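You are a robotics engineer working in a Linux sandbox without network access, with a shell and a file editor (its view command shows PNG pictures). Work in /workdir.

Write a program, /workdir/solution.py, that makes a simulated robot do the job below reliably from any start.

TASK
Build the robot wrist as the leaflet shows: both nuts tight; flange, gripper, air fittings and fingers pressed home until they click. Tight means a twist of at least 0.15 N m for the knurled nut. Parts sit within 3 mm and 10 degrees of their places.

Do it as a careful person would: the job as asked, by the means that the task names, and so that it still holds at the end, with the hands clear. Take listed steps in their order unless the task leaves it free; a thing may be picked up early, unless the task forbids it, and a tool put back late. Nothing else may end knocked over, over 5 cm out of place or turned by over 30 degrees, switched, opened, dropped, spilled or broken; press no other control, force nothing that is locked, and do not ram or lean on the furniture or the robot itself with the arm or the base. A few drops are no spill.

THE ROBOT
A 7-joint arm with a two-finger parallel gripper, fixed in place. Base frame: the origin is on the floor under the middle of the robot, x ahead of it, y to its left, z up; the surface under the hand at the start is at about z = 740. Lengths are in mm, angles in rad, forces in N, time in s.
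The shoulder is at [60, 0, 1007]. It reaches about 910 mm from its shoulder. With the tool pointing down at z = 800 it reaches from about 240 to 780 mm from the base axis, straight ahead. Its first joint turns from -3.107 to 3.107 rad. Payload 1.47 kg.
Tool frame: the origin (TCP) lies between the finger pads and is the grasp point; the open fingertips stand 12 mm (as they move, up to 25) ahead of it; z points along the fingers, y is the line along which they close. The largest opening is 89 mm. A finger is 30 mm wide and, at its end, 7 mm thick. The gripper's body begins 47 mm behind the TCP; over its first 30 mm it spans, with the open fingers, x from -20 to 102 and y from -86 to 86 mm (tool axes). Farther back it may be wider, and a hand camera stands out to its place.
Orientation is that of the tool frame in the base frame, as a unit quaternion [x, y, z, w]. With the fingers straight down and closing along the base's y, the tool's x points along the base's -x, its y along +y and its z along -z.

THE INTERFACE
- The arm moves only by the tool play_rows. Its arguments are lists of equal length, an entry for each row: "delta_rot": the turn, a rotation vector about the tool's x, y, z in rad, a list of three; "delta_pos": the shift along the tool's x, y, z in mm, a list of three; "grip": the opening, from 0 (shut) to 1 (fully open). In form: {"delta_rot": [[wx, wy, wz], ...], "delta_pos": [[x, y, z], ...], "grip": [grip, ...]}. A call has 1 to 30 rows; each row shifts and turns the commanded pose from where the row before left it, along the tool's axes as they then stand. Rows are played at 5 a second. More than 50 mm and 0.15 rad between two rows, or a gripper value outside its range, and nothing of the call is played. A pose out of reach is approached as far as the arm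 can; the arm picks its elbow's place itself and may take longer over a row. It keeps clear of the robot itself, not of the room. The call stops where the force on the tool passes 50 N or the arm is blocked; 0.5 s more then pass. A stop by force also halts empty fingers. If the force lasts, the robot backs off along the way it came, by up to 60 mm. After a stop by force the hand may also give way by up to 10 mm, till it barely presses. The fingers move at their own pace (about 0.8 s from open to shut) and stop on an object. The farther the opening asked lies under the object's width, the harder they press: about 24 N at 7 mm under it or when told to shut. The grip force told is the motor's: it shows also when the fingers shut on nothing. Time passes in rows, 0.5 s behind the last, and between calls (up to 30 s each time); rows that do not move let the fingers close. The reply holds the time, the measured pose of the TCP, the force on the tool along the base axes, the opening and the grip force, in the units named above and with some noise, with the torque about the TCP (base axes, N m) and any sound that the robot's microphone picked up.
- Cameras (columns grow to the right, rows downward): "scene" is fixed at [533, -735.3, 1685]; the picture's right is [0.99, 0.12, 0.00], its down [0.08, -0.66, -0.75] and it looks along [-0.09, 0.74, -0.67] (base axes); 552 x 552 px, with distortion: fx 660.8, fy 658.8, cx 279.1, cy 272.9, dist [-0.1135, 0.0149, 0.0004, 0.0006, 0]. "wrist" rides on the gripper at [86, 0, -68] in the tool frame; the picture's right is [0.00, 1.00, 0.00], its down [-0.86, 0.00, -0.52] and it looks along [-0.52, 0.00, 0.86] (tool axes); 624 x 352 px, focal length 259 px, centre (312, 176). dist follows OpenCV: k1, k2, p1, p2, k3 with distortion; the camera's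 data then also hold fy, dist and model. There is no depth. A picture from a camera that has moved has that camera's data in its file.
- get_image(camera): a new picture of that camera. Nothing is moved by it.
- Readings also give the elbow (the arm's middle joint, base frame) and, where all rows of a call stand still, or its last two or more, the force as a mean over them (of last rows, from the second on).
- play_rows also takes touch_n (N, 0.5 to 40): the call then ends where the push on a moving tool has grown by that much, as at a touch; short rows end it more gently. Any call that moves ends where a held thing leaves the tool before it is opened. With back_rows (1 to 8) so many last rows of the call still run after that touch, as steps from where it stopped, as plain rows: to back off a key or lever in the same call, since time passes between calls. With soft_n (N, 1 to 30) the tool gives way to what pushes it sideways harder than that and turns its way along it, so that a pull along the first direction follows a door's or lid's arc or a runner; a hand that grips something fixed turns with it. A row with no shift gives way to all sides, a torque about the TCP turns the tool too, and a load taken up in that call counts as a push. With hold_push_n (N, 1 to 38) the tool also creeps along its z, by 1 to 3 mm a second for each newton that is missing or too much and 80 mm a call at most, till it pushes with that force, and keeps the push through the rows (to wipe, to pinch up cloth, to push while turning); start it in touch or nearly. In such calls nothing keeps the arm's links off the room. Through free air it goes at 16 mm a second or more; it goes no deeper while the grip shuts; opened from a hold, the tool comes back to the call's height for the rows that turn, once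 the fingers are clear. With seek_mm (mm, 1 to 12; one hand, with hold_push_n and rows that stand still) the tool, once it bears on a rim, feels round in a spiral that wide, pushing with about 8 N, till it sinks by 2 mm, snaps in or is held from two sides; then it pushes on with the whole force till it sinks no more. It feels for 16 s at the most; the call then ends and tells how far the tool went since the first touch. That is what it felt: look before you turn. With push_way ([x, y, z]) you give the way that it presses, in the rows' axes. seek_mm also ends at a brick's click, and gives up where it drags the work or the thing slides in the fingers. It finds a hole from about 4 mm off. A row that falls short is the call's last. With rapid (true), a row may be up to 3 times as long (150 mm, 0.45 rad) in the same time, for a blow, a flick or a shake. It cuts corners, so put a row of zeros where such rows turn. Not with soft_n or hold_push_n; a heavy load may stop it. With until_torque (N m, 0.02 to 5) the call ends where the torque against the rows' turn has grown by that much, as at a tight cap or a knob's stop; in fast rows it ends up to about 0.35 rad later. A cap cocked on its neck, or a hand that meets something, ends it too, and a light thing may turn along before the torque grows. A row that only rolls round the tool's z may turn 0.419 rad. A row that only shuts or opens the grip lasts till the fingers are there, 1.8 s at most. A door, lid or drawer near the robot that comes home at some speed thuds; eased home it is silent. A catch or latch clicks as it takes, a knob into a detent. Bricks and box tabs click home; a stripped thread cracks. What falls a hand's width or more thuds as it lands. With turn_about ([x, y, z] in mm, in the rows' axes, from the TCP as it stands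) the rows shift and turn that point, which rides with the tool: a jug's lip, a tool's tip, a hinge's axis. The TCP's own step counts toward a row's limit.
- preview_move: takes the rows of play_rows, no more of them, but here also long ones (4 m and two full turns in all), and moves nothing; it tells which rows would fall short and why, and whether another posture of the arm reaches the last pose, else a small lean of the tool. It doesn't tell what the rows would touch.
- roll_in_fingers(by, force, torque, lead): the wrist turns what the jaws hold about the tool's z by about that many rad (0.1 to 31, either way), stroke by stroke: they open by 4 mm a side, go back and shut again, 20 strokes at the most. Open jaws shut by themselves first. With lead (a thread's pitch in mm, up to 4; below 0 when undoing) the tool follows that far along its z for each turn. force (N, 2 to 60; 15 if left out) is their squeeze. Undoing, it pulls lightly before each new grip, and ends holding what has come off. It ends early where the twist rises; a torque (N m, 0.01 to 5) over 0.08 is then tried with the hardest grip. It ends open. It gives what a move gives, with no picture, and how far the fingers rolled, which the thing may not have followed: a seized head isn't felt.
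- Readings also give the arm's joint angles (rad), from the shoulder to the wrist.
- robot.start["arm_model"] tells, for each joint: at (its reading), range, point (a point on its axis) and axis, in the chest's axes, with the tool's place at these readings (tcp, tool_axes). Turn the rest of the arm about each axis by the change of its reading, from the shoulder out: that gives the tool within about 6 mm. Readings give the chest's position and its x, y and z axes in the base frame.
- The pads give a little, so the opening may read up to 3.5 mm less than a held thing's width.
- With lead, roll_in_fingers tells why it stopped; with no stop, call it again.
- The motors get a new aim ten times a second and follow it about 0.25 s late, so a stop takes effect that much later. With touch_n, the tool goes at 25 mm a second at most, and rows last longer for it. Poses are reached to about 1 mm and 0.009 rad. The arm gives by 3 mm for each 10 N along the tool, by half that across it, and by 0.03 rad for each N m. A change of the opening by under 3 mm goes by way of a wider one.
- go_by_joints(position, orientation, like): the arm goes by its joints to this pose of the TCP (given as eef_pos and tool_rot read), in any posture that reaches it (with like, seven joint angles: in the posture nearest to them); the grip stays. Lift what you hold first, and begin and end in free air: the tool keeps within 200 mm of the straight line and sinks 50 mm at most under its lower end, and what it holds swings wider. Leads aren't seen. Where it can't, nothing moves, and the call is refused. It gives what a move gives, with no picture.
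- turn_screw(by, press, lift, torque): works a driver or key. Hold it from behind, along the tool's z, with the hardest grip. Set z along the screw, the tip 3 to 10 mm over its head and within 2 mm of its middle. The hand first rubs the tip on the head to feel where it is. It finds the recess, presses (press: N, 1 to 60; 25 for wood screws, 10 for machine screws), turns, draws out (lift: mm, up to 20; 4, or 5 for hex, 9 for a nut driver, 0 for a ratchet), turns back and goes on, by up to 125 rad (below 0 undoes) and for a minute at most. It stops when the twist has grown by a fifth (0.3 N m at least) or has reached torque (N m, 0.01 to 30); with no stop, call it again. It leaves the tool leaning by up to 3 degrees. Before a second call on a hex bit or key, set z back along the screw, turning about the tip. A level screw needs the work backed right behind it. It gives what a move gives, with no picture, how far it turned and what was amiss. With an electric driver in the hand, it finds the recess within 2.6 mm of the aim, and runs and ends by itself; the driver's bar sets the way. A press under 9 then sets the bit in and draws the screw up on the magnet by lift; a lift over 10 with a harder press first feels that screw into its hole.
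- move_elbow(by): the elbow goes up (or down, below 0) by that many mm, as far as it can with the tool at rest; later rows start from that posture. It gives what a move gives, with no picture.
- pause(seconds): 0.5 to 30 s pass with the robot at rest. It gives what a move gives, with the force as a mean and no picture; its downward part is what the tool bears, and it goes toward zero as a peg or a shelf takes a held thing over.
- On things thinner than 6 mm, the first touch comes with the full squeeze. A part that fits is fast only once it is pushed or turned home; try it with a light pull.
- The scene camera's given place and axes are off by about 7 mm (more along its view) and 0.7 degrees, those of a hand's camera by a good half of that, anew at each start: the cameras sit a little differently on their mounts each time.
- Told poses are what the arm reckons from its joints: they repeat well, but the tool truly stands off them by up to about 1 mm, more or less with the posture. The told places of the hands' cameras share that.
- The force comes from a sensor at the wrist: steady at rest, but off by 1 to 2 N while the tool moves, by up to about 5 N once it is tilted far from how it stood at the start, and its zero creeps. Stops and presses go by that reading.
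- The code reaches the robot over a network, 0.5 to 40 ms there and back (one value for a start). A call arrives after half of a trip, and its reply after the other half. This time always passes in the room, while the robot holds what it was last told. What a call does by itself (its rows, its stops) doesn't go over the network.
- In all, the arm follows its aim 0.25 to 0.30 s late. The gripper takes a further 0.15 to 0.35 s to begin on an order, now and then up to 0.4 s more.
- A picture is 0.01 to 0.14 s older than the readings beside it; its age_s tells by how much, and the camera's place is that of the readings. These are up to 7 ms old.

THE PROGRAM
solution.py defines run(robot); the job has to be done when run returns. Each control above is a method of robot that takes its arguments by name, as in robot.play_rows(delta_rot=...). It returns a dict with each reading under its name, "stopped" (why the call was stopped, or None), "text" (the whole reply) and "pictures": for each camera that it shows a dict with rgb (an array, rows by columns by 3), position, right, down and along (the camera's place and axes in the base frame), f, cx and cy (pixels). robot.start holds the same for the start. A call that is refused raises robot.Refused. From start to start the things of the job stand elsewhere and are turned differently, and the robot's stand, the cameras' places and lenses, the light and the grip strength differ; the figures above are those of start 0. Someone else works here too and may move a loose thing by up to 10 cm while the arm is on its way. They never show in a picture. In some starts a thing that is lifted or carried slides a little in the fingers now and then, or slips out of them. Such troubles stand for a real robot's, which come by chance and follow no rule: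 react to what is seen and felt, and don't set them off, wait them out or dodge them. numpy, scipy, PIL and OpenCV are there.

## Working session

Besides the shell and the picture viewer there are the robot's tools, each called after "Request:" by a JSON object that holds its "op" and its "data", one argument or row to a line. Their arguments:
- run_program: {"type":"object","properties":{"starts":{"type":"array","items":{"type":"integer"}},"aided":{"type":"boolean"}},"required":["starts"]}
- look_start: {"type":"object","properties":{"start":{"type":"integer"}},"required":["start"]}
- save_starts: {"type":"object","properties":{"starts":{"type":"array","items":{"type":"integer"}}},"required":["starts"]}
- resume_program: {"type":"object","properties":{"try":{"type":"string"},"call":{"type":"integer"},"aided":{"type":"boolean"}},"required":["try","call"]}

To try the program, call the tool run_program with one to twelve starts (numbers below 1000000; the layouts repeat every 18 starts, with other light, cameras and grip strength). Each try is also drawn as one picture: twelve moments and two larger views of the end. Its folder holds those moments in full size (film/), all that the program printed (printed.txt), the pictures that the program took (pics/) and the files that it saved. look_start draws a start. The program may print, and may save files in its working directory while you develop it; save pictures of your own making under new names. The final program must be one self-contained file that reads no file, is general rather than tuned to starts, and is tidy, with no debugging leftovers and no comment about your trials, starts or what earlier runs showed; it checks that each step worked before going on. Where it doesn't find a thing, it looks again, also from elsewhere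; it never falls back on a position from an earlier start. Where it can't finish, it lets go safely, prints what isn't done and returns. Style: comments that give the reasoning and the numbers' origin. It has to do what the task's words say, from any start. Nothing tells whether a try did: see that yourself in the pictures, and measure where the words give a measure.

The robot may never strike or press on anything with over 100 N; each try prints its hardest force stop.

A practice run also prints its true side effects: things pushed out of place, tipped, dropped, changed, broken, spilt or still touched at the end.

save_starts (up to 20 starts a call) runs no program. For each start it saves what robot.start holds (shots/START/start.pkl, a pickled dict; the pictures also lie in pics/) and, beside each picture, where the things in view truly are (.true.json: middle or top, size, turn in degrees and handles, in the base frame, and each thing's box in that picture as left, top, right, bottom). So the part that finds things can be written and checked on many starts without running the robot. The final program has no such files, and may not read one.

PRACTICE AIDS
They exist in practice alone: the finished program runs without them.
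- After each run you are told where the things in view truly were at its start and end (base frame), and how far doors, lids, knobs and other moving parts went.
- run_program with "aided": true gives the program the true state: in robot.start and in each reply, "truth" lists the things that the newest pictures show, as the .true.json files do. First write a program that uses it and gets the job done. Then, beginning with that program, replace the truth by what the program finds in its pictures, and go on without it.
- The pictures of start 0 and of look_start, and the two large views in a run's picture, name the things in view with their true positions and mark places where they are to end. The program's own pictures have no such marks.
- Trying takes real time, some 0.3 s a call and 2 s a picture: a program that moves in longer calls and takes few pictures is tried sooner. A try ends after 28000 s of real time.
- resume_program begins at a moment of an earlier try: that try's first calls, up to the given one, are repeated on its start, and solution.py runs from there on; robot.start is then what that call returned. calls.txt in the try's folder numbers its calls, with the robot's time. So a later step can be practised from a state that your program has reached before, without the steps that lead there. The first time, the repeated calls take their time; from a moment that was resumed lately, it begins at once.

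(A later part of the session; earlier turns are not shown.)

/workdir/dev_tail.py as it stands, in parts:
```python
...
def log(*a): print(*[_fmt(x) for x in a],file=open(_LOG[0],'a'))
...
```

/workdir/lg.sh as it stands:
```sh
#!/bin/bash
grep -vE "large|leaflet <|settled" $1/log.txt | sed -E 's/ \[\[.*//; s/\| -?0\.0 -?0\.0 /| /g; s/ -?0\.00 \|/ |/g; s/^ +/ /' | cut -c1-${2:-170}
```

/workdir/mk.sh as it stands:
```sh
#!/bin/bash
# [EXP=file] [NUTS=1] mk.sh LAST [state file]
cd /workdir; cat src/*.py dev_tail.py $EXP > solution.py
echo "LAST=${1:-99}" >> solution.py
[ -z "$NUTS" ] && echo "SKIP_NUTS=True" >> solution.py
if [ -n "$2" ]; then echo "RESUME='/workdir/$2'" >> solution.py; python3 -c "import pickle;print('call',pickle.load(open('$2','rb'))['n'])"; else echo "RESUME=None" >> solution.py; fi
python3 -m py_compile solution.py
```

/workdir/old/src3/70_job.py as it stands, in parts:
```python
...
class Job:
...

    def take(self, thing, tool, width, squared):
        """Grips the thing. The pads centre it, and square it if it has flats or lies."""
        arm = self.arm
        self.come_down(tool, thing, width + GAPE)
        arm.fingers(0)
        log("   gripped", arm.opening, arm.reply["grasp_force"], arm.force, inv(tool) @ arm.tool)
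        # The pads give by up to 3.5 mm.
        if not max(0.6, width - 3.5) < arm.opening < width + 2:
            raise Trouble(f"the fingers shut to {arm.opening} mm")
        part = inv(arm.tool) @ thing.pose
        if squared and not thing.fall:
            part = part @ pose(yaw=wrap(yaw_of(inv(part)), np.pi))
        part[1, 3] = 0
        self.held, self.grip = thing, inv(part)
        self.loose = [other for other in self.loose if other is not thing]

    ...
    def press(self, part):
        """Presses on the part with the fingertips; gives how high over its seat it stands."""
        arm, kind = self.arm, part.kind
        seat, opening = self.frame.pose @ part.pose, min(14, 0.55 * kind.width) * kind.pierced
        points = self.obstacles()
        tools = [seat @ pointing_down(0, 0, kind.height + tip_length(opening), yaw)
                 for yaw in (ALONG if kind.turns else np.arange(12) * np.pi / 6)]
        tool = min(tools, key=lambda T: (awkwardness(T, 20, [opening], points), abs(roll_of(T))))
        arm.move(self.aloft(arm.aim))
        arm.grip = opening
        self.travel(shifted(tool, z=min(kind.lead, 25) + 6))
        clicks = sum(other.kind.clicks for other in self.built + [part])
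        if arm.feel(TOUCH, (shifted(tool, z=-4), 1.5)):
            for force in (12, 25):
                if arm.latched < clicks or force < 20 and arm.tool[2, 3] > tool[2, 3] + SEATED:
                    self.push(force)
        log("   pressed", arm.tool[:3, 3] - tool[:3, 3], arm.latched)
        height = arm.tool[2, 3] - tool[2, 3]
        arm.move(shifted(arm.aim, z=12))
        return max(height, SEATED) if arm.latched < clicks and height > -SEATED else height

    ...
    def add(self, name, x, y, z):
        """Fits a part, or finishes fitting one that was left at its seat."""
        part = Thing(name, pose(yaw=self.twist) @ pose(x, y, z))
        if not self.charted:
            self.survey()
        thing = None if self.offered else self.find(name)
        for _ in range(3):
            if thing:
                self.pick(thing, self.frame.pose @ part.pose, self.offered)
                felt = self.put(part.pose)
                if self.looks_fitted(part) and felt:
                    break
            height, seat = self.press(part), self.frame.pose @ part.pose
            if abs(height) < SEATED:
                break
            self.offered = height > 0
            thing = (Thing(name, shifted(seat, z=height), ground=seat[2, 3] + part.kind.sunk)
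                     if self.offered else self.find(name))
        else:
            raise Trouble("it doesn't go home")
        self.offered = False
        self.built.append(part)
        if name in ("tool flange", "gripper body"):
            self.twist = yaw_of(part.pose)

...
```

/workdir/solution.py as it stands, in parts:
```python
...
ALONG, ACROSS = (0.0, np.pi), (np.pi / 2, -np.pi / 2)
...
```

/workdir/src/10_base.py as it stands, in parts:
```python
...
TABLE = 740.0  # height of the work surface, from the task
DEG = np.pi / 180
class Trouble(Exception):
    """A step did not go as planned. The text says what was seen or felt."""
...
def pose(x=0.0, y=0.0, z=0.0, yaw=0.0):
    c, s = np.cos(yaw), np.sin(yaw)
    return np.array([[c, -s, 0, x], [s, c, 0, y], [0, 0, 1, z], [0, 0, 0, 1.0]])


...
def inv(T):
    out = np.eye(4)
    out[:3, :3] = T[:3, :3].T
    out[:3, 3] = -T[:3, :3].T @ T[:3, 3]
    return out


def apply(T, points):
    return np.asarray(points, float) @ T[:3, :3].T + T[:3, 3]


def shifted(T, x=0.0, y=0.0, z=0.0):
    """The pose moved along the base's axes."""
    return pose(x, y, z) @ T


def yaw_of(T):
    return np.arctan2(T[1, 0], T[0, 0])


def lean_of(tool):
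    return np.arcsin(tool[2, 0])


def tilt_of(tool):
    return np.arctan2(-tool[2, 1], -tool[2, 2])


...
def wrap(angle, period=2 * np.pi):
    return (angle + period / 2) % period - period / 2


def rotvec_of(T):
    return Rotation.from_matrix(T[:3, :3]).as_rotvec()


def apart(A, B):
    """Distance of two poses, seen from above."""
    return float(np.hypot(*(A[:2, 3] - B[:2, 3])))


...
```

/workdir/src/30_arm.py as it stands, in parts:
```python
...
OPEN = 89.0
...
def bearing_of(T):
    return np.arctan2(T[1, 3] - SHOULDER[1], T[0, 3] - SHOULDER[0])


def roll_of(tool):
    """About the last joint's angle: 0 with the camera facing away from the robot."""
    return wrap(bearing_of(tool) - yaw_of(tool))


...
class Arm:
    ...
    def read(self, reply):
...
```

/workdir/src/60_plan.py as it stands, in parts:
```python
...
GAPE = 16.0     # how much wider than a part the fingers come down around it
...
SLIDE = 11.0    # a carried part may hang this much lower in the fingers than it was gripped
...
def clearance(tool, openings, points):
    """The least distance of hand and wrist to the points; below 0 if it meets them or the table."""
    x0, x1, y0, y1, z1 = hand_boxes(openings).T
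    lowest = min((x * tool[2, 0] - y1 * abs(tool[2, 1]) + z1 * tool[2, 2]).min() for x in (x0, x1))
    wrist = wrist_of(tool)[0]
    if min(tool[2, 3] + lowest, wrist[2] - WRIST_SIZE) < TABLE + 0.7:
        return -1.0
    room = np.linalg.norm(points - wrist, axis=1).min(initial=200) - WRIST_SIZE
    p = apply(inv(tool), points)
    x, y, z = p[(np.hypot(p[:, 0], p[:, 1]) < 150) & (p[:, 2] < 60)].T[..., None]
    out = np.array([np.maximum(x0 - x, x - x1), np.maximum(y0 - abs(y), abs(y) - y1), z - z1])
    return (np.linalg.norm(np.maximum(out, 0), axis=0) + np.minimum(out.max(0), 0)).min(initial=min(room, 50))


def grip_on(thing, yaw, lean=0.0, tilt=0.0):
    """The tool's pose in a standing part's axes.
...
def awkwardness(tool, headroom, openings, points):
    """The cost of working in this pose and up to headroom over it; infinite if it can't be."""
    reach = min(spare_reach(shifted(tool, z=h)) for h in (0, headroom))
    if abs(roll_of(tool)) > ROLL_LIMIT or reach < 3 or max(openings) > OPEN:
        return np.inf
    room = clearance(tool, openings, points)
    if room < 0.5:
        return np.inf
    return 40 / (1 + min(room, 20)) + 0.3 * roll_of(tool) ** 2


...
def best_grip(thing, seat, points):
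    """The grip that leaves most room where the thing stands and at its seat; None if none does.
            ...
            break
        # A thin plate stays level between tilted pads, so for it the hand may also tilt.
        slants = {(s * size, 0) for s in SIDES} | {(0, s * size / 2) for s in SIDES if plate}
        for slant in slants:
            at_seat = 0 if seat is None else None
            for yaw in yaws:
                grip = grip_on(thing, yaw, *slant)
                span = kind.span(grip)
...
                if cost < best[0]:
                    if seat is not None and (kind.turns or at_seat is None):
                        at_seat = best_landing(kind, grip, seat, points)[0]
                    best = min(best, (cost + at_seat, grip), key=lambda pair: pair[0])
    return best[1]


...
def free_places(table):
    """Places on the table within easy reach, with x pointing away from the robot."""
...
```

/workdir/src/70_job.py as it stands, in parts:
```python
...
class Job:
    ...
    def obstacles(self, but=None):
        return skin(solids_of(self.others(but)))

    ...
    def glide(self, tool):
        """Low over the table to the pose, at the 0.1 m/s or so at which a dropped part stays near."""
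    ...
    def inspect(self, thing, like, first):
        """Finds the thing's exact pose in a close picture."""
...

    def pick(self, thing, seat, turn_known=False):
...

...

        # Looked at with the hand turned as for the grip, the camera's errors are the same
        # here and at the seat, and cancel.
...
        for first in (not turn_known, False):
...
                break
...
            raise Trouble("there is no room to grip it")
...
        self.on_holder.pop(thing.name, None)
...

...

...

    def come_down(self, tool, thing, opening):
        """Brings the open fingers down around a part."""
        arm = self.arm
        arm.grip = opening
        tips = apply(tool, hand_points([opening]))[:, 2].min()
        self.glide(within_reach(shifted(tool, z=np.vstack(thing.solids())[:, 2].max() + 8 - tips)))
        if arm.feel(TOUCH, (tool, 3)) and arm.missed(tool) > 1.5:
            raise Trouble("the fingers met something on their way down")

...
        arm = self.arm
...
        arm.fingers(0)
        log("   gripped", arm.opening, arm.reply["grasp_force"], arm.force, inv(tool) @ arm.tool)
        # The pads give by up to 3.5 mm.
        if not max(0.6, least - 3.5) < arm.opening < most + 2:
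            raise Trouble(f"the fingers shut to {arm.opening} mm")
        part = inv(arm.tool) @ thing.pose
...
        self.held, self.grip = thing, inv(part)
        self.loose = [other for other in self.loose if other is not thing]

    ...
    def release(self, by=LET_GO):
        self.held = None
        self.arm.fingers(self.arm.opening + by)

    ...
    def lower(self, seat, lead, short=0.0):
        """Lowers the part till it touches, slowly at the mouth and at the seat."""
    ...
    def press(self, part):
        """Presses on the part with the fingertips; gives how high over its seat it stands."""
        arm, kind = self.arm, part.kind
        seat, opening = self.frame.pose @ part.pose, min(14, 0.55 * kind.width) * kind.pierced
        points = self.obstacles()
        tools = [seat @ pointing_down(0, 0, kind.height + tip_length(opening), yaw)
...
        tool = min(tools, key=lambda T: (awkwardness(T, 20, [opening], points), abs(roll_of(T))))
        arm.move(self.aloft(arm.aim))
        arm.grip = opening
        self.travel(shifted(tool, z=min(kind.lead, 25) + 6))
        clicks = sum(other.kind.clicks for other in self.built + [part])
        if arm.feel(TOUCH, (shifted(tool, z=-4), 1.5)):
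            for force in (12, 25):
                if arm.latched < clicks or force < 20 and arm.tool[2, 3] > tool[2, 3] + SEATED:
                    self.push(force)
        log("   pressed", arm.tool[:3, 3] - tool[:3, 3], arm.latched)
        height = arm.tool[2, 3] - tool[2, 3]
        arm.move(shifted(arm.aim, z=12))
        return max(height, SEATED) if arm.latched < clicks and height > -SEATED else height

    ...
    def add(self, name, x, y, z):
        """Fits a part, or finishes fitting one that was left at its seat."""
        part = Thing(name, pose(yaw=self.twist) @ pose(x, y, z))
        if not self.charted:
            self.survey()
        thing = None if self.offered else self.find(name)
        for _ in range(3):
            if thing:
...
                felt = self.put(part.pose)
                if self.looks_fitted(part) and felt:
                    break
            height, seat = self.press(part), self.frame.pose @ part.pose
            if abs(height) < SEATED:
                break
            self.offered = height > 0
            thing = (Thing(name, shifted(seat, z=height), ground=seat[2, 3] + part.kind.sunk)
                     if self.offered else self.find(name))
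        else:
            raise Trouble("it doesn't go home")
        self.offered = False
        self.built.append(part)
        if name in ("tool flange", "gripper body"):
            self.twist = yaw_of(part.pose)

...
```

```bash
cd /workdir && python3 - <<'EOF'
def sub(f,a,b,n=1):
    s=open(f).read(); assert s.count(a)>=1,(f,a); open(f,'w').write(s.replace(a,b) if n==0 else s.replace(a,b,n))
f='src/60_plan.py'
sub(f,"    if room < 1:\n","    if room < 0.5:\n")
sub(f,'''                # The pads square a part best on its widest sides.
                cost = size / DEG + 8 * (abs(span - kind.width) > 1) + awkwardness(
                    thing.pose @ grip, 15, (span, span + GAPE), points)
''','''                # A plain upright grip on the usual flats is the surest.
                cost = size / DEG + 5 * (size > 0) + 40 * (slant[1] != 0) + 8 * (abs(span - kind.width) > 2)
                cost += awkwardness(thing.pose @ grip, 15, (span, span + GAPE), points)
''')
sub(f,".min(initial=room)",".min(initial=min(room, 50))")
f='src/70_job.py'
s=open(f).read()
a=s.index('    def pick(self'); b=s.index('    def come_down(')
s=s[:a]+'''    def pick(self, thing, seat, turn_known=False):
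        """Looks closely at a standing part and grips it. True if that grip suits the seat."""
        kind, points = thing.kind, self.obstacles(but=thing)

        def choose():
            for goal in (seat, None):
                grip = best_grip(thing, goal, points)
                if grip is not None:
                    return thing.pose @ grip, goal is seat
            return thing.pose @ grip_on(thing, bearing_of(thing.pose) - yaw_of(thing.pose)), None

        # Looked at with the hand turned as for the grip, the camera's errors are the same
        # here and at the seat, and cancel.
        tool = choose()[0]
        for first in (not turn_known, False):
            self.inspect(thing, tool, first)
            like, (tool, suits) = tool, choose()
            if np.linalg.norm(rotvec_of(inv(like) @ tool)) < 35 * DEG:
                break
        if suits is None:
            raise Trouble("there is no room to grip it")
        span = kind.span(inv(thing.pose) @ tool)
        log("   grip: lean", lean_of(tool) / DEG, tilt_of(tool) / DEG, "roll", roll_of(tool) / DEG, "room", clearance(tool, (span, span + GAPE), points), suits)
        self.take(thing, tool, span if suits else min(kind.width, kind.length or OPEN), span)
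        if suits and kind.length:  # the pads have squared it
            self.grip = pose(yaw=-wrap(yaw_of(self.grip), np.pi / 2)) @ self.grip
        self.on_holder.pop(thing.name, None)
        return suits

    def fetch(self, thing, seat, turn_known=False):
        """Grips a part for its seat, after setting it down nearer if it takes that."""
        if not self.pick(thing, seat, turn_known):
            self.set_down(self.free_place(self.grip))
            if not self.pick(thing, seat):
                raise Trouble("no grip on it suits its seat")

    def free_place(self, grip, stance=None):
        """A pose for the held part on a bare piece of table nearby, with the hand facing outward."""
        points, here = self.obstacles(), self.arm.aim
        part = (pose() if stance is None else stance)
        part = pose(yaw=-yaw_of(part @ grip)) @ part
        best = (np.inf, None)
        for place in free_places(self.table):
            room = min(np.hypot(*(points[:, :2] - place[:2, 3]).T).min() - np.abs(self.held.kind.rims[:, :2]).max(),
                       clearance(place @ part @ grip, [OPEN], points) + 35)
            cost = apart(here, place) + 10 * max(0, 60 - room)
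            if room > 36 and cost < best[0]:
                best = (cost, place @ part)
        if best[1] is None:
            raise Trouble("there is no room to set it down")
        return best[1]

    def set_down(self, place, fall=None):
        """Lowers the held part onto the table in that pose and lets go of it."""
        thing = self.held
        self.glide(shifted(place @ self.grip, z=SLIDE + 4))
        self.lower(place, 3)
        self.release(GAPE / 2)
        thing.pose, thing.fall, thing.ground = place, fall, TABLE
        self.loose.append(thing)

'''+s[b:]
s=s.replace('''    def take(self, thing, tool, width, squared):
        """Grips the thing. The pads centre it, and square it if it has flats or lies."""
        arm = self.arm
        self.come_down(tool, thing, width + GAPE)''','''    def take(self, thing, tool, least, most):
        """Grips a thing whose size between the pads is in that range. The pads centre it."""
        arm = self.arm
        self.come_down(tool, thing, most + GAPE)''')
s=s.replace("max(0.6, width - 3.5) < arm.opening < width + 2","max(0.6, least - 3.5) < arm.opening < most + 2")
s=s.replace('''        if squared and not thing.fall:
            part = part @ pose(yaw=wrap(yaw_of(inv(part)), np.pi))
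        part[1, 3] = 0
''','''        part[1, 3] -= apply(part, [0, 0, thing.kind.height / 2])[1]
''')
s=s.replace("for yaw in (ALONG if kind.turns else np.arange(12) * np.pi / 6)]","for yaw in np.arange(0, 360, 180 if kind.turns else 30) * DEG]")
s=s.replace("self.pick(thing, self.frame.pose @ part.pose, self.offered)","self.fetch(thing, self.frame.pose @ part.pose, self.offered)")
open(f,'w').write(s)
EOF
grep -n "flats\|ALONG" src/*.py; python3 tplan.py runs/020_start[1-8]/state00.pkl
```

```text
src/10_base.py:103:    """A round section with two flats, which face along y."""
src/20_parts.py:25:    length: float = None      # the same along its x, if it has flats
src/60_plan.py:98:    to be fetched nearer, and the pads need not meet its flats.
src/60_plan.py:115:                # A plain upright grip on the usual flats is the surest.
0.1 0.3
runs/020_start1/state00.pkl 2s bep l0 t-0 w52 r2/16.4 | bab l0 t-0 w26 r5/8.1 | grb l0 t-0 w56 r25/8.1
runs/020_start2/state00.pkl 2s bep l0 t-0 w52 r2/16.4 | bab l0 t-0 w26 r5/8.2 | knn l16 t-0 w22 r14/8.1
runs/020_start3/state00.pkl 2s los l16 t-0 w18 r50/5.2 | shc l0 t-0 w20 r1/3.5 | bep l28 t-0 w52 r3/16.7 | bab l0 t-0 w26 r5/8.1 | knn l16 t-0 w22 r44/8.1 | grf l16 t-0 w12 r5/3.1
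runs/020_start4/state00.pkl 2s los l4 t-0 w18 r31/6.1 | ous l8 t-0 w10 r50/7.0 | bep l0 t-0 w52 r2/16.4 | bab l0 t-0 w26 r5/8.1 | grf l20 t-0 w18 r50/10.7
runs/020_start5/state00.pkl 2s bep l0 t-0 w52 r2/16.4 | bab l0 t-0 w26 r5/8.2
runs/020_start6/state00.pkl 2s bep l0 t-0 w52 r2/16.4 | bab l0 t-0 w26 r5/8.1 | FETCH grf l44 roll 30 r12
runs/020_start7/state00.pkl 2s shs l16 t-0 w18 r50/6.0 | bep l0 t-0 w52 r2/16.4 | bab l0 t-0 w26 r5/8.1
runs/020_start8/state00.pkl 2s bep l0 t4 w52 r2/16.3 | bab l0 t-0 w26 r5/8.2
```

```bash
cd /workdir && ./mk.sh 99
```

```text
(no output)
```

Request:
{"op": "run_program", "data": {
  "starts": [1,3,6,8],
  "aided": true
}}

```text
start 1: the program ran to its end; ended at 727 s after 367 calls; force stops 0; side effects: none; picture: runs/022_start1/film.png
truly, at the start (base frame, mm): wrist frame middle [479.0, 206.0, 796.0], turned -24.0 degrees; stepper motor middle [158.0, 526.0, 765.0], turned -141.0 degrees; driver board middle [371.0, 465.0, 765.0], turned -47.0 degrees; long spacer middle [332.0, 257.0, 759.0], turned 153.0 degrees; short spacer middle [124.0, 465.0, 752.0], turned -93.0 degrees; long spacer middle [195.0, 333.0, 759.0], turned 177.0 degrees; short spacer middle [247.0, 272.0, 752.0], turned -60.0 degrees; motor plate middle [655.0, 79.0, 755.0], turned -36.0 degrees; bearing plate middle [702.0, 144.0, 756.0], turned -36.0 degrees; shaft coupling middle [301.0, 195.0, 752.0], turned 121.0 degrees; output shaft middle [200.0, 408.0, 759.0], turned 24.0 degrees; ball bearing middle [416.0, 423.0, 763.0], turned -47.0 degrees; knurled nut middle [736.0, 32.0, 747.0], turned -48.0 degrees; knurled nut middle [490.0, -11.0, 747.0], turned 34.0 degrees; tool flange middle [736.0, -176.0, 749.0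], turned 34.0 degrees; gripper body middle [500.0, 567.0, 755.0], turned -109.0 degrees
truly, at the end (base frame, mm): wrist frame middle [478.0, 205.0, 796.0], turned -25.0 degrees; driver board middle [461.0, 168.0, 781.0], turned -25.0 degrees; long spacer middle [437.0, 224.0, 779.0], turned 99.0 degrees; short spacer middle [437.0, 224.0, 816.0], turned -147.0 degrees; motor plate middle [478.0, 204.0, 801.0], turned -24.0 degrees; bearing plate middle [479.0, 205.0, 832.0], turned -25.0 degrees; knurled nut middle [436.0, 224.0, 848.0], turned 69.0 degrees; gripper body middle [479.0, 205.0, 867.0], turned 156.0 degrees; gripper finger middle [462.0, 213.0, 895.0], turned 156.0 degrees; air fitting middle [473.0, 192.0, 886.0], turned -143.0 degrees; gripper finger middle [496.0, 197.0, 895.0], turned -25.0 degrees; air fitting middle [485.0, 217.0, 886.0], turned 101.0 degrees; wrist parts holder middle [350.0, 446.0, 752.0], turned -46.0 degrees; plate rest middle [678.0, 111.0, 746.0], turned -36.0 degrees; wrist leaflet middle [740.0, 417.0, 873.0], turned -46.0 degrees

start 3: the program ran to its end; ended at 1035 s after 629 calls; force stops 1, the hardest at 50 N; side effects: wr frame is still touched; wr short1 is still touched; picture: runs/022_start3/film.png
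truly, at the start (base frame, mm): wrist frame middle [655.0, 222.0, 796.0], turned -122.0 degrees; stepper motor middle [193.0, 472.0, 765.0], turned -112.0 degrees; driver board middle [473.0, 432.0, 765.0], turned -55.0 degrees; long spacer middle [548.0, 618.0, 759.0], turned 5.0 degrees; short spacer middle [445.0, 184.0, 752.0], turned -153.0 degrees; long spacer middle [293.0, 359.0, 759.0], turned -121.0 degrees; short spacer middle [318.0, 517.0, 752.0], turned 60.0 degrees; motor plate middle [737.0, 59.0, 755.0], turned -65.0 degrees; bearing plate middle [810.0, 93.0, 756.0], turned -65.0 degrees; shaft coupling middle [418.0, 211.0, 752.0], turned -146.0 degrees; output shaft middle [616.0, 417.0, 759.0], turned 108.0 degrees; ball bearing middle [512.0, 383.0, 763.0], turned -55.0 degrees; knurled nut middle [839.0, -43.0, 747.0], turned 161.0 degrees; knurled nut middle [732.0, -48.0, 747.0], turned -161.0 degrees; tool flange middle [627.0, -37.0, 749.0], turned 18.0 degrees; gripper body middle [448.0, 254.0, 755.0], turned -42.0 degrees
truly, at the end (base frame, mm): wrist frame middle [655.0, 222.0, 796.0], turned -122.0 degrees; stepper motor middle [658.0, 221.0, 786.0], turned -122.0 degrees; driver board middle [620.0, 245.0, 781.0], turned -122.0 degrees; long spacer middle [631.0, 184.0, 779.0], turned 19.0 degrees; short spacer middle [631.0, 184.0, 816.0], turned 159.0 degrees; long spacer middle [679.0, 262.0, 779.0], turned -120.0 degrees; short spacer middle [684.0, 253.0, 857.0], turned 119.0 degrees; motor plate middle [655.0, 223.0, 801.0], turned 58.0 degrees; bearing plate middle [810.0, 93.0, 756.0], turned -65.0 degrees; shaft coupling middle [655.0, 223.0, 812.0], turned -122.0 degrees; output shaft middle [655.0, 223.0, 832.0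], turned 58.0 degrees; ball bearing middle [510.0, 382.0, 763.0], turned -55.0 degrees; knurled nut middle [839.0, -43.0, 747.0], turned 161.0 degrees; knurled nut middle [732.0, -48.0, 747.0], turned -161.0 degrees; tool flange middle [627.0, -37.0, 749.0], turned 18.0 degrees; gripper body middle [448.0, 254.0, 755.0], turned -42.0 degrees
shaft coupling: the fingers met something on their way down
shaft coupling: the fingers met something on their way down
shaft coupling: the fingers met something on their way down
shaft coupling: the fingers met something on their way down
short spacer: the arm stopped on its way: stopped in row 12: the held thing left the tool; the commanded pose is now the measured one
short spacer: it is not where it was
short spacer: it stops 44 mm over its seat
short spacer: it is not where it was
short spacer: it is not where it was
short spacer: it is not where it was
short spacer: it stops 44 mm over its seat

start 6: the program ran to its end; ended at 555 s after 358 calls; force stops 0; side effects: none; picture: runs/022_start6/film.png
truly, at the start (base frame, mm): wrist frame middle [521.0, 388.0, 796.0], turned -44.0 degrees; stepper motor middle [415.0, 505.0, 765.0], turned 89.0 degrees; driver board middle [288.0, 677.0, 765.0], turned -43.0 degrees; long spacer middle [322.0, 275.0, 759.0], turned -54.0 degrees; short spacer middle [408.0, 626.0, 752.0], turned 40.0 degrees; long spacer middle [341.0, 447.0, 759.0], turned 139.0 degrees; short spacer middle [250.0, 410.0, 752.0], turned -146.0 degrees; motor plate middle [616.0, 212.0, 755.0], turned -32.0 degrees; bearing plate middle [659.0, 280.0, 756.0], turned -32.0 degrees; shaft coupling middle [351.0, 564.0, 752.0], turned 125.0 degrees; output shaft middle [543.0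, 521.0, 759.0], turned 144.0 degrees; ball bearing middle [336.0, 637.0, 763.0], turned -43.0 degrees; knurled nut middle [449.0, 289.0, 747.0], turned -33.0 degrees; knurled nut middle [697.0, 152.0, 747.0], turned -71.0 degrees; tool flange middle [384.0, 263.0, 749.0], turned 130.0 degrees; gripper body middle [180.0, 533.0, 755.0], turned -128.0 degrees
truly, at the end (base frame, mm): wrist frame middle [521.0, 388.0, 796.0], turned -44.0 degrees; stepper motor middle [524.0, 391.0, 786.0], turned -44.0 degrees; driver board middle [493.0, 358.0, 781.0], turned -44.0 degrees; long spacer middle [555.0, 357.0, 779.0], turned -127.0 degrees; short spacer middle [408.0, 626.0, 752.0], turned 40.0 degrees; long spacer middle [415.0, 352.0, 749.0], turned 137.0 degrees; short spacer middle [250.0, 410.0, 752.0], turned -146.0 degrees; motor plate middle [616.0, 212.0, 755.0], turned -32.0 degrees; bearing plate middle [659.0, 280.0, 756.0], turned -32.0 degrees; shaft coupling middle [351.0, 564.0, 752.0], turned 125.0 degrees; output shaft middle [543.0, 521.0, 759.0], turned 144.0 degrees; ball bearing middle [336.0, 637.0, 763.0], turned -43.0 degrees; knurled nut middle [449.0, 289.0, 747.0], turned -33.0 degrees; knurled nut middle [697.0, 152.0, 747.0], turned -71.0 degrees; tool flange middle [384.0, 263.0, 749.0], turned 130.0 degrees; gripper body middle [180.0, 533.0, 755.0], turned -128.0 degrees
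long spacer: the arm stopped on its way: stopped in row 17: the held thing left the tool; the commanded pose is now the measured one
long spacer: the arm stopped on its way: it fell short
long spacer: the arm stopped on its way: it fell short
long spacer: the arm stopped on its way: it fell short
long spacer: the arm stopped on its way: it fell short
long spacer: the arm stopped on its way: it fell short
long spacer: the arm stopped on its way: it fell short

start 8: the program ran to its end; ended at 1362 s after 666 calls; force stops 0; side effects: wr fitting0 is still touched; picture: runs/022_start8/film.png
truly, at the start (base frame, mm): wrist frame middle [524.0, 314.0, 796.0], turned 36.0 degrees; stepper motor middle [254.0, 318.0, 765.0], turned 139.0 degrees; driver board middle [471.0, 550.0, 765.0], turned -57.0 degrees; long spacer middle [492.0, 176.0, 759.0], turned -14.0 degrees; short spacer middle [320.0, 331.0, 752.0], turned 72.0 degrees; long spacer middle [313.0, 525.0, 759.0], turned 104.0 degrees; short spacer middle [598.0, 457.0, 752.0], turned -173.0 degrees; motor plate middle [698.0, 178.0, 755.0], turned -66.0 degrees; bearing plate middle [771.0, 210.0, 756.0], turned -66.0 degrees; shaft coupling middle [666.0, 55.0, 752.0], turned -93.0 degrees; output shaft middle [368.0, 204.0, 759.0], turned 6.0 degrees; ball bearing middle [508.0, 500.0, 763.0], turned -57.0 degrees; knurled nut middle [527.0, 141.0, 747.0], turned 126.0 degrees; knurled nut middle [497.0, 95.0, 747.0], turned 17.0 degrees; tool flange middle [382.0, 270.0, 749.0], turned -23.0 degrees; gripper body middle [192.0, 385.0, 755.0], turned 100.0 degrees
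truly, at the end (base frame, mm): wrist frame middle [524.0, 314.0, 796.0], turned 36.0 degrees; stepper motor middle [522.0, 317.0, 785.0], turned 36.0 degrees; driver board middle [549.0, 281.0, 781.0], turned 36.0 degrees; long spacer middle [487.0, 287.0, 779.0], turned -23.0 degrees; short spacer middle [487.0, 287.0, 816.0], turned 136.0 degrees; long spacer middle [562.0, 341.0, 779.0], turned 84.0 degrees; short spacer middle [561.0, 341.0, 816.0], turned 126.0 degrees; motor plate middle [524.0, 314.0, 801.0], turned 36.0 degrees; bearing plate middle [524.0, 315.0, 832.0], turned 36.0 degrees; knurled nut middle [487.0, 287.0, 848.0], turned 133.0 degrees; knurled nut middle [561.0, 341.0, 848.0], turned 23.0 degrees; tool flange middle [525.0, 315.0, 851.0], turned 34.0 degrees; gripper body middle [526.0, 315.0, 867.0], turned 34.0 degrees; gripper finger middle [277.0, 492.0, 761.0], turned 21.0 degrees; air fitting middle [533.0, 306.0, 892.0], turned -171.0 degrees; gripper finger middle [288.0, 432.0, 761.0], turned 80.0 degrees
short spacer: the arm stopped on its way: stopped in row 7: the held thing left the tool; the commanded pose is now the measured one
air fitting: the arm stopped on its way: stopped in row 12: the held thing left the tool; the commanded pose is now the measured one
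air fitting: it stops 7 mm over its seat
air fitting: it stops 6 mm over its seat
air fitting: it stops 7 mm over its seat
air fitting: it stops 6 mm over its seat
air fitting: it stops 7 mm over its seat
```

```bash
cd /workdir && ./lg.sh runs/022_start1 150 | cut -c1-150 | head -190
```

```text
STEP 0 stepper motor call 0 t 0.00
mount [ 0.44 -2.02 -3.2 ] [ 0.41  0.44 -0.23] 0.90
STOCK missing [] strays [] least 0.42 cpu 29
 seen <-0.56 -0.37 | -1.2> 0.87
 route 4 [89 89]
 route 6 [89 56]
 plug [0.05 0.29 0.28  nan]
 grip: lean 0.00 -0.00 roll 40.96 room 40.16 True
 route 5 [89 93]
 gripped 41.60 27.90 [ 0.12 -0.05  0.22] <-0.25 0.02 0.12 | -0.0>
 landing 7.31 -130.27
 route 35 [ 58  58  68  68  68  69  85  68  67 127 150 171]
 frame <-0.14 0.06 | -0.1> 0.98
 touch [-0.41 -0.02  0.2 ] [ 0.6  0.4 -2.6]
 frame <-0.10 -0.08 | 0.0> 0.99
 fitted <-0.31 -0.07 | -0.1> 0.90 latched 0
 truth
STEP 1 driver board call 71 t 125.80
 seen <1.95 0.22 | 0.5> 0.81
 grip: lean 0.00 -0.00 roll 102.05 room 24.89 True
 route 5 [84 91]
 gripped 1.60 23.60 [0.5  0.21 0.03] <0.17 -0.27 -0.55 | 0.2 0.2 -0.1>
 landing 9.57 46.69
 route 17 [ 86  86 118 118 114 157]
 frame <0.67 -0.05 | -0.1> 0.99
 touch [ 0.65 -0.37  7.3 ] [ 1.9 -1.   0.9]
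 push 8 {'seek_mm': 2.5} [ 0.95 -1.1   6.03] {'stopped': 'stopped in row 5: it sank and bears again, or is held from two sides; ', 'the tool went sinc
 now [ 0.94 -0.54  0.11]
 frame <-0.28 -0.13 | 0.1> 0.97
 fitted <0.51 2.36 | 3.5> 0.59 latched 0
 truth
STEP 2 long spacer call 87 t 161.80
 seen <-1.41 -0.09 | 0.0> 0.98
 grip: lean 0.00 -0.00 roll 0.00 room 40.55 True
 route 5 [76 83]
 gripped 18.00 27.80 [ 0.14 -0.27  0.25] <0.27 -0.28 0.05 | 0.1 0.1 -0.1>
 landing 6.59 37.78
 route 19 [ 71  95  71  95  71 128 182]
 frame <-0.17 -0.06 | 0.2> 0.89
 touch [-0.22  0.33 -0.1 ] [ 0.2 -0.2  0.2]
 frame <0.20 -0.26 | -0.2> 0.98
 fitted <-0.13 0.67 | -0.0> 0.73 latched 0
 truth
STEP 3 long spacer call 103 t 196.70
 seen <0.38 -1.40 | 0.0> 0.88
 grip: lean 0.00 -0.00 roll 0.00 room 35.53 True
 route 5 [76 83]
 gripped 18.00 27.90 [ 0.13 -0.15  0.  ] <-0.12 -0.35 -0.05 | 0.1 0.0 -0.1>
 landing 6.51 41.03
 route 10 [ 74 110 146 182]
 frame <0.49 0.18 | 0.1> 0.97
 touch [-0.04  0.6  -0.1 ] [-0.9  0.2  0.5]
 frame <-0.43 0.18 | -0.0> 0.94
 fitted <0.11 0.45 | -0.0> 0.81 latched 0
 truth
STEP 4 motor plate call 119 t 228.40
 seen <0.05 1.29 | 0.0> 0.88
 grip: lean 0.00 -0.00 roll 43.94 room 8.58 True
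 route 2 [59]
 gripped 52.00 27.90 [0.11 0.08 0.22] <-0.30 -0.04 -0.82 | -0.2 0.1 -0.2>
 landing 23.71 49.83
 route 17 [ 62  64  63  44  52 111]
 frame <0.18 -0.41 | -0.3> 0.77
 touch [ 0.22 -0.13  0.3 ] [-0.1  1.1  0.5]
 frame <-0.65 0.35 | 0.2> 0.88
 fitted <0.57 -0.73 | -0.0> 0.86 latched 0
 truth
STEP 5 shaft coupling call 135 t 260.10
 seen <-0.81 0.14 | -59.9> 0.86
 seen <0.31 0.67 | 2.1> 0.89
 grip: lean 0.00 -0.00 roll 90.00 room 50.00 True
 route 36 [62 45 45 69 69 69 69 69 69 69 69 69]
 gripped 20.00 27.90 [ 0.17 -0.43 -0.12] <0.71 -0.36 -0.15 | -0.0 -0.1 -0.2>
 landing 6.35 42.99
 route 10 [ 53  74 143 166]
 frame <0.04 0.14 | -0.1> 1.00
 touch [ 0.54 -0.45  0.5 ] [-0.1  0.1  0.2]
 frame <0.08 0.00 | 0.0> 0.98
 fitted <-0.96 -0.77 | 1.7> 0.78 latched 0
 truth
STEP 6 output shaft call 155 t 302.80
 seen <1.94 0.74 | 60.3> 0.86
 grip: lean 0.00 -0.00 roll 0.00 room 45.53 True
 route 8 [76 83 83]
 gripped 9.60 28.10 [0.08 0.01 0.18] <0.13 0.38 0.26 | 0.1 -0.2 -0.1>
 landing 5.66 2.92
 route 19 [ 61  61  69  62  61 130 172]
 frame <0.30 -0.57 | 0.2> 0.98
 touch [0.15 0.15 9.3 ] [-0.3 -0.1  0. ]
 push 8 {'seek_mm': 2.5} [-1.25 -0.52  4.18] {'stopped': 'stopped in row 5: it sank and bears again, or is held from two sides; ', 'the tool went sinc
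 now [0.71 0.52 0.1 ]
 frame <0.12 0.12 | -0.1> 1.00
 fitted <0.28 -0.35 | -21.9> 0.65 latched 0
 truth
STEP 7 short spacer call 171 t 333.50
 seen <-0.81 -0.74 | 0.0> 1.00
 grip: lean 0.00 -0.00 roll 0.00 room 44.35 True
 route 5 [62 68]
 gripped 18.00 27.90 [-0.18 -0.29  0.05] <0.02 -0.14 -0.15 | 0.2 -0.0 0.2>
 landing 7.83 5.22
 route 15 [ 49  49  86  86 128]
 frame <-0.32 0.06 | 0.0> 0.93
 touch [ 0.07  0.09 46.9 ] [ 0.1  0.4 -0.1]
 push 8 {'seek_mm': 2.5} [-0.92 -0.46  5.22] {'stopped': 'stopped in row 5: it sank and bears again, or is held from two sides; ', 'the tool went sinc
 now [-1.03 -0.46  0.11]
 frame <-0.04 -0.40 | -0.3> 0.99
 fitted <-0.36 -0.18 | 0.0> 1.00 latched 0
 truth
STEP 8 short spacer call 187 t 370.40
 seen <-0.55 -0.84 | 0.0> 0.99
 grip: lean 0.00 -0.00 roll 0.00 room 50.00 True
 route 5 [62 68]
 gripped 17.60 28.00 [0.19 0.11 0.35] <-0.08 0.28 -0.45 | 0.2 -0.0 0.1>
 landing 7.29 2.45
 route 23 [ 49  49  49  49  49  49  53 133]
 frame <0.29 0.21 | -0.1> 0.99
 touch [ 0.13 -0.17  0.5 ] [ 0.2 -0.2  0.6]
 frame <0.14 -0.12 | -0.0> 1.00
 fitted <-0.14 -0.17 | -0.0> 0.94 latched 0
 truth
STEP 9 bearing plate call 203 t 403.70
 seen <-0.28 0.40 | 0.3> 0.65
 grip: lean 0.00 -0.00 roll 48.75 room 2.00 True
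 route 2 [59]
 gripped 52.00 27.40 [-0.29 -0.18  0.33] <-0.98 -0.03 0.18 | -0.1 0.1 0.1>
 landing 2.53 50.13
 route 17 [ 56  56  44  44  57 121]
 frame <0.28 0.05 | -0.3> 0.69
 touch [ 0.59  0.42 24.1 ] [-0.6 -0.2  0.6]
 push 8 {'seek_mm': 2.5} [-1.26 -0.11  3.81] {'stopped': 'stopped in row 5: it sank and bears again, or is held from two sides; ', 'the tool went sinc
 now [-0.11  0.4   0.8 ]
 frame <-0.89 -0.12 | 0.6> 0.88
 fitted <1.83 -0.13 | -0.4> 0.75 latched 0
 truth
STEP 10 ball bearing call 219 t 433.90
 seen <0.02 -1.98 | 0.0> 0.97
 grip: lean 0.00 -0.00 roll 0.00 room 4.92 True
 route 5 [65 71]
 gripped 26.00 27.50 [-0.13  0.01  0.29] <-0.13 -0.06 -0.16 | -0.1 -0.0 0.2>
 landing 4.52 -31.39
 route 16 [ 71  71  64 141 158 156]
 frame <0.26 0.32 | -0.1> 1.00
 touch [0.78 0.06 7.6 ] [-0.3  0.2  0. ]
 frame <0.01 -0.19 | -0.1> 1.00
 fitted <0.90 -0.66 | 0.0> 0.88 latched 0
 pressed [ 0.85  0.45 -1.09] 0
 truth
STEP 11 knurled nut call 241 t 475.30
 seen <-0.79 -0.20 | 0.0> 0.96
 grip: lean 0.00 -0.00 roll 0.00 room 25.05 True
 route 5 [56 57]
 gripped 22.00 27.60 [-0.15  0.18 -0.07] <0.23 -0.01 0.43 | -0.1 -0.0 -0.0>
 landing 4.50 -1.81
 route 18 [ 47  59  47  47  61 141]
 frame <-0.14 -0.02 | -0.0> 0.98
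 touch [0.26 0.48 9.2 ] [-0.6  0.4  0.6]
 push 8 {'seek_mm': 2.5} [-1.45 -0.66  6.7 ] {'stopped': 'stopped in row 5: it sank and bears again, or is held from two sides; ', 'the tool went sinc
 now [-0.57 -1.32  0.1 ]
 frame <0.17 -0.89 | -0.7> 1.00
 fitted <0.25 0.01 | -0.0> 0.59 latched 0
 truth
STEP 12 knurled nut call 258 t 508.80
 seen <-0.08 -0.16 | 0.0> 1.00
 grip: lean 0.00 -0.00 roll 0.00 room 50.00 True
 route 5 [51 57]
 gripped 22.00 28.40 [-0.07 -0.19  0.28] <-0.35 0.03 -0.47 | -0.2 0.0 -0.1>
 landing 4.41 -3.33
 route 14 [ 47  47  47  84 140]
 frame <0.56 -0.03 | 0.1> 0.98
 touch [ 0.05  0.6  -0.2 ] [-1.5 -0.6  1. ]
 frame <0.11 0.36 | -0.2> 1.00
 fitted <-0.15 -0.34 | -0.0> 0.82 latched 0
 truth
STEP 13 tool flange call 273 t 535.90
 seen <0.23 -0.50 | 19.0> 0.96
 grip: lean 0.00 -0.00 roll -45.00 room 50.00 True
 route 4 [55 52]
 gripped 39.20 27.50 [-0.43 -0.05 -0.05] <0.29 -0.45 0.33 | 0.1 -0.1 0.0>
 landing 5.03 54.18
 route 29 [ 45  45  45  45  45  45  45  90 140 160]
 frame <0.19 -0.36 | -0.1> 0.99
 [heard 285] snap
 touch [0.41 0.32 0.5 ] [-0.5 -0.5  0.1]
 frame <-0.07 0.23 | -0.0> 0.99
 fitted <0.04 0.25 | 0.1> 0.88 latched 1
 truth
STEP 14 gripper body call 289 t 568.70
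 seen <-0.20 -0.94 | -1.4> 0.93
 grip: lean 0.00 -0.00 roll -108.35 room 24.67 True
 route 4 [186 120]
```

View /workdir/runs/022_start1/film.png

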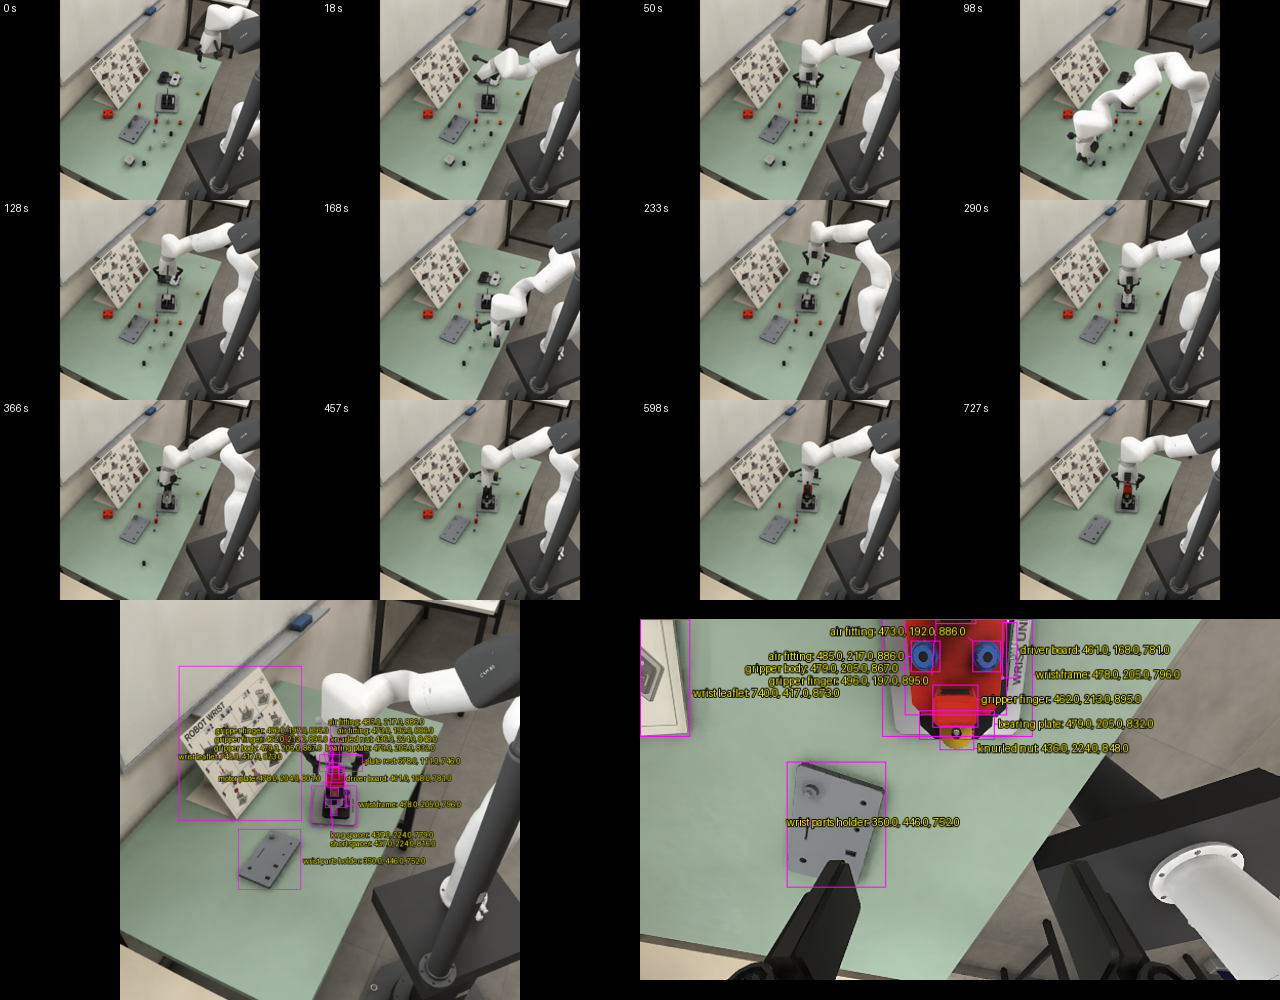

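```bash
cd /workdir && ls -l --time-style=full-iso runs/022_start*/log.txt runs/022_start*/state00.pkl runs/022_start*/state1[89].pkl | awk '{print $7,$9}'; ./lg.sh runs/022_start1 130 | tail -52 | grep -v "route\|truth"; echo; echo ==== 6;  ./lg.sh runs/022_start6 150 | sed -n '/STEP 3/,$p' | head -50
```

```text
15:21:50.300957670 runs/022_start1/log.txt
15:00:35.812324120 runs/022_start1/state00.pkl
15:20:42.932763697 runs/022_start1/state18.pkl
15:21:50.300957670 runs/022_start1/state19.pkl
15:25:48.476665122 runs/022_start3/log.txt
15:00:37.138438058 runs/022_start3/state00.pkl
15:13:24.550954681 runs/022_start6/log.txt
15:00:34.839651200 runs/022_start6/state00.pkl
15:57:17.484665142 runs/022_start8/log.txt
15:00:35.320797739 runs/022_start8/state00.pkl
 gripped 12.00 27.60 [-0.11 -0.38 -0.08] <0.49 -0.57 0.14 | -0.1 -0.1 -0.1>
 landing 14.55 10.23
 frame <-0.07 -0.18 | -0.0> 1.00
 [heard 317] snap
 touch [ 0.7  0.6 -0. ] [-0.9  0.4  2.9]
 frame <0.32 0.21 | -0.1> 1.00
 fitted <0.08 0.63 | 0.0> 0.81 latched 3
STEP 16 air fitting call 321 t 635.00
 seen <0.13 -1.24 | -0.0> 0.85
 grip: lean 0.00 -0.00 roll -105.00 room 14.69 True
 gripped 12.00 27.80 [-0.27 -0.23  0.01] <0.10 0.57 0.34 | -0.0 -0.1 -0.3>
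 landing 15.50 -22.42
 frame <-0.05 0.06 | 0.1> 1.00
 [heard 332] snap
 touch [ 1.29 -0.2   0.3 ] [-0.7 -0.8  2.4]
 frame <-0.12 0.60 | -0.3> 1.00
 fitted <0.85 -0.47 | 0.0> 0.78 latched 4
STEP 17 gripper finger call 336 t 666.30
 seen <-0.21 -0.78 | -5.1> 0.82
 grip: lean 0.00 -0.00 roll -14.55 room 42.02 True
 gripped 18.00 28.10 [-0.49 -0.2  -0.05] <-0.47 0.05 -0.75 | 0.1 -0.1 -0.1>
 landing 8.62 48.77
 frame <0.12 -0.23 | 0.1> 0.99
 [heard 347] snap
 touch [0.32 0.13 0.5 ] [-0.4 -0.5  1.6]
 frame <0.44 -0.23 | -0.1> 1.00
 fitted <-0.31 0.03 | -0.4> 0.95 latched 5
STEP 18 gripper finger call 351 t 697.40
 seen <-1.09 -1.10 | -4.5> 0.89
 grip: lean 0.00 -0.00 roll 52.37 room 18.06 True
 gripped 18.00 28.20 [-0.37 -0.61 -0.21] <0.06 0.42 -0.85 | 0.1 -0.0 0.2>
 landing 8.55 52.21
 frame <0.40 0.25 | 0.0> 0.98
 touch [-0.08  0.37  6.8 ] [-0.9 -0.3  1. ]
 [heard 363] snap
 push 8 {'seek_mm': 2.5} [-2.07 -0.3   5.78] {'stopped': 'stopped in row 5: it sank and bears again, or is held from two sides; ',
 now [-0.22  0.55  0.1 ]
 frame <-0.43 -0.35 | -0.1> 1.00
 fitted <-0.34 0.35 | -0.8> 0.82 latched 6
END latched 6 t 727.00

==== 6
STEP 3 long spacer call 159 t 303.90
REFUSED <348.07 273.19 1050.97 | 102.9 42.7 -105.4> it found no way there; nothing moved
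TROUBLE long spacer the arm stopped on its way: it fell short <406.90 317.10 989.40 | 144.2 12.5 -73.8> 309.40
STOCK missing [] strays [] least 0.56 cpu 52
REFUSED <348.07 273.19 1050.97 | 102.9 42.7 -105.4> it found no way there; nothing moved
TROUBLE long spacer the arm stopped on its way: it fell short <336.10 287.90 1046.70 | 108.6 45.4 -100.6> 357.20
STOCK missing [] strays [] least 0.57 cpu 65
REFUSED <349.21 272.08 1050.98 | 103.0 42.5 -105.2> it found no way there; nothing moved
TROUBLE long spacer the arm stopped on its way: it fell short <307.60 370.10 1029.60 | 131.0 53.9 -78.0> 409.40
STOCK missing [] strays [] least 0.59 cpu 74
REFUSED <349.17 272.12 1050.98 | 103.0 42.5 -105.2> it found no way there; nothing moved
TROUBLE long spacer the arm stopped on its way: it fell short <389.30 244.70 1038.60 | 118.6 49.2 -91.6> 457.30
STOCK missing [] strays [] least 0.59 cpu 83
REFUSED <349.17 272.12 1050.98 | 103.0 42.5 -105.2> it found no way there; nothing moved
TROUBLE long spacer the arm stopped on its way: it fell short <310.90 377.40 1027.50 | 133.8 55.0 -74.4> 507.20
STOCK missing [] strays [] least 0.56 cpu 92
REFUSED <348.07 273.19 1050.97 | 102.9 42.7 -105.4> it found no way there; nothing moved
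TROUBLE long spacer the arm stopped on its way: it fell short <392.30 241.90 1038.80 | 119.2 49.6 -91.3> 554.80
FAILED Traceback (most recent call last):
 File "solution.py", line 1784, in run
 job.step(*STEPS[k])
 ~~~~~~~~^^^^^^^^^^^
 File "solution.py", line 1704, in step
 self.persist(name, self.add, name, *place)
 ~~~~~~~~~~~~^^^^^^^^^^^^^^^^^^^^^^^^^^^^^^
 File "solution.py", line 1701, in persist
 raise Trouble(f"the {name} could not be fitted")
<run_path>.Trouble: the long spacer could not be fitted
```

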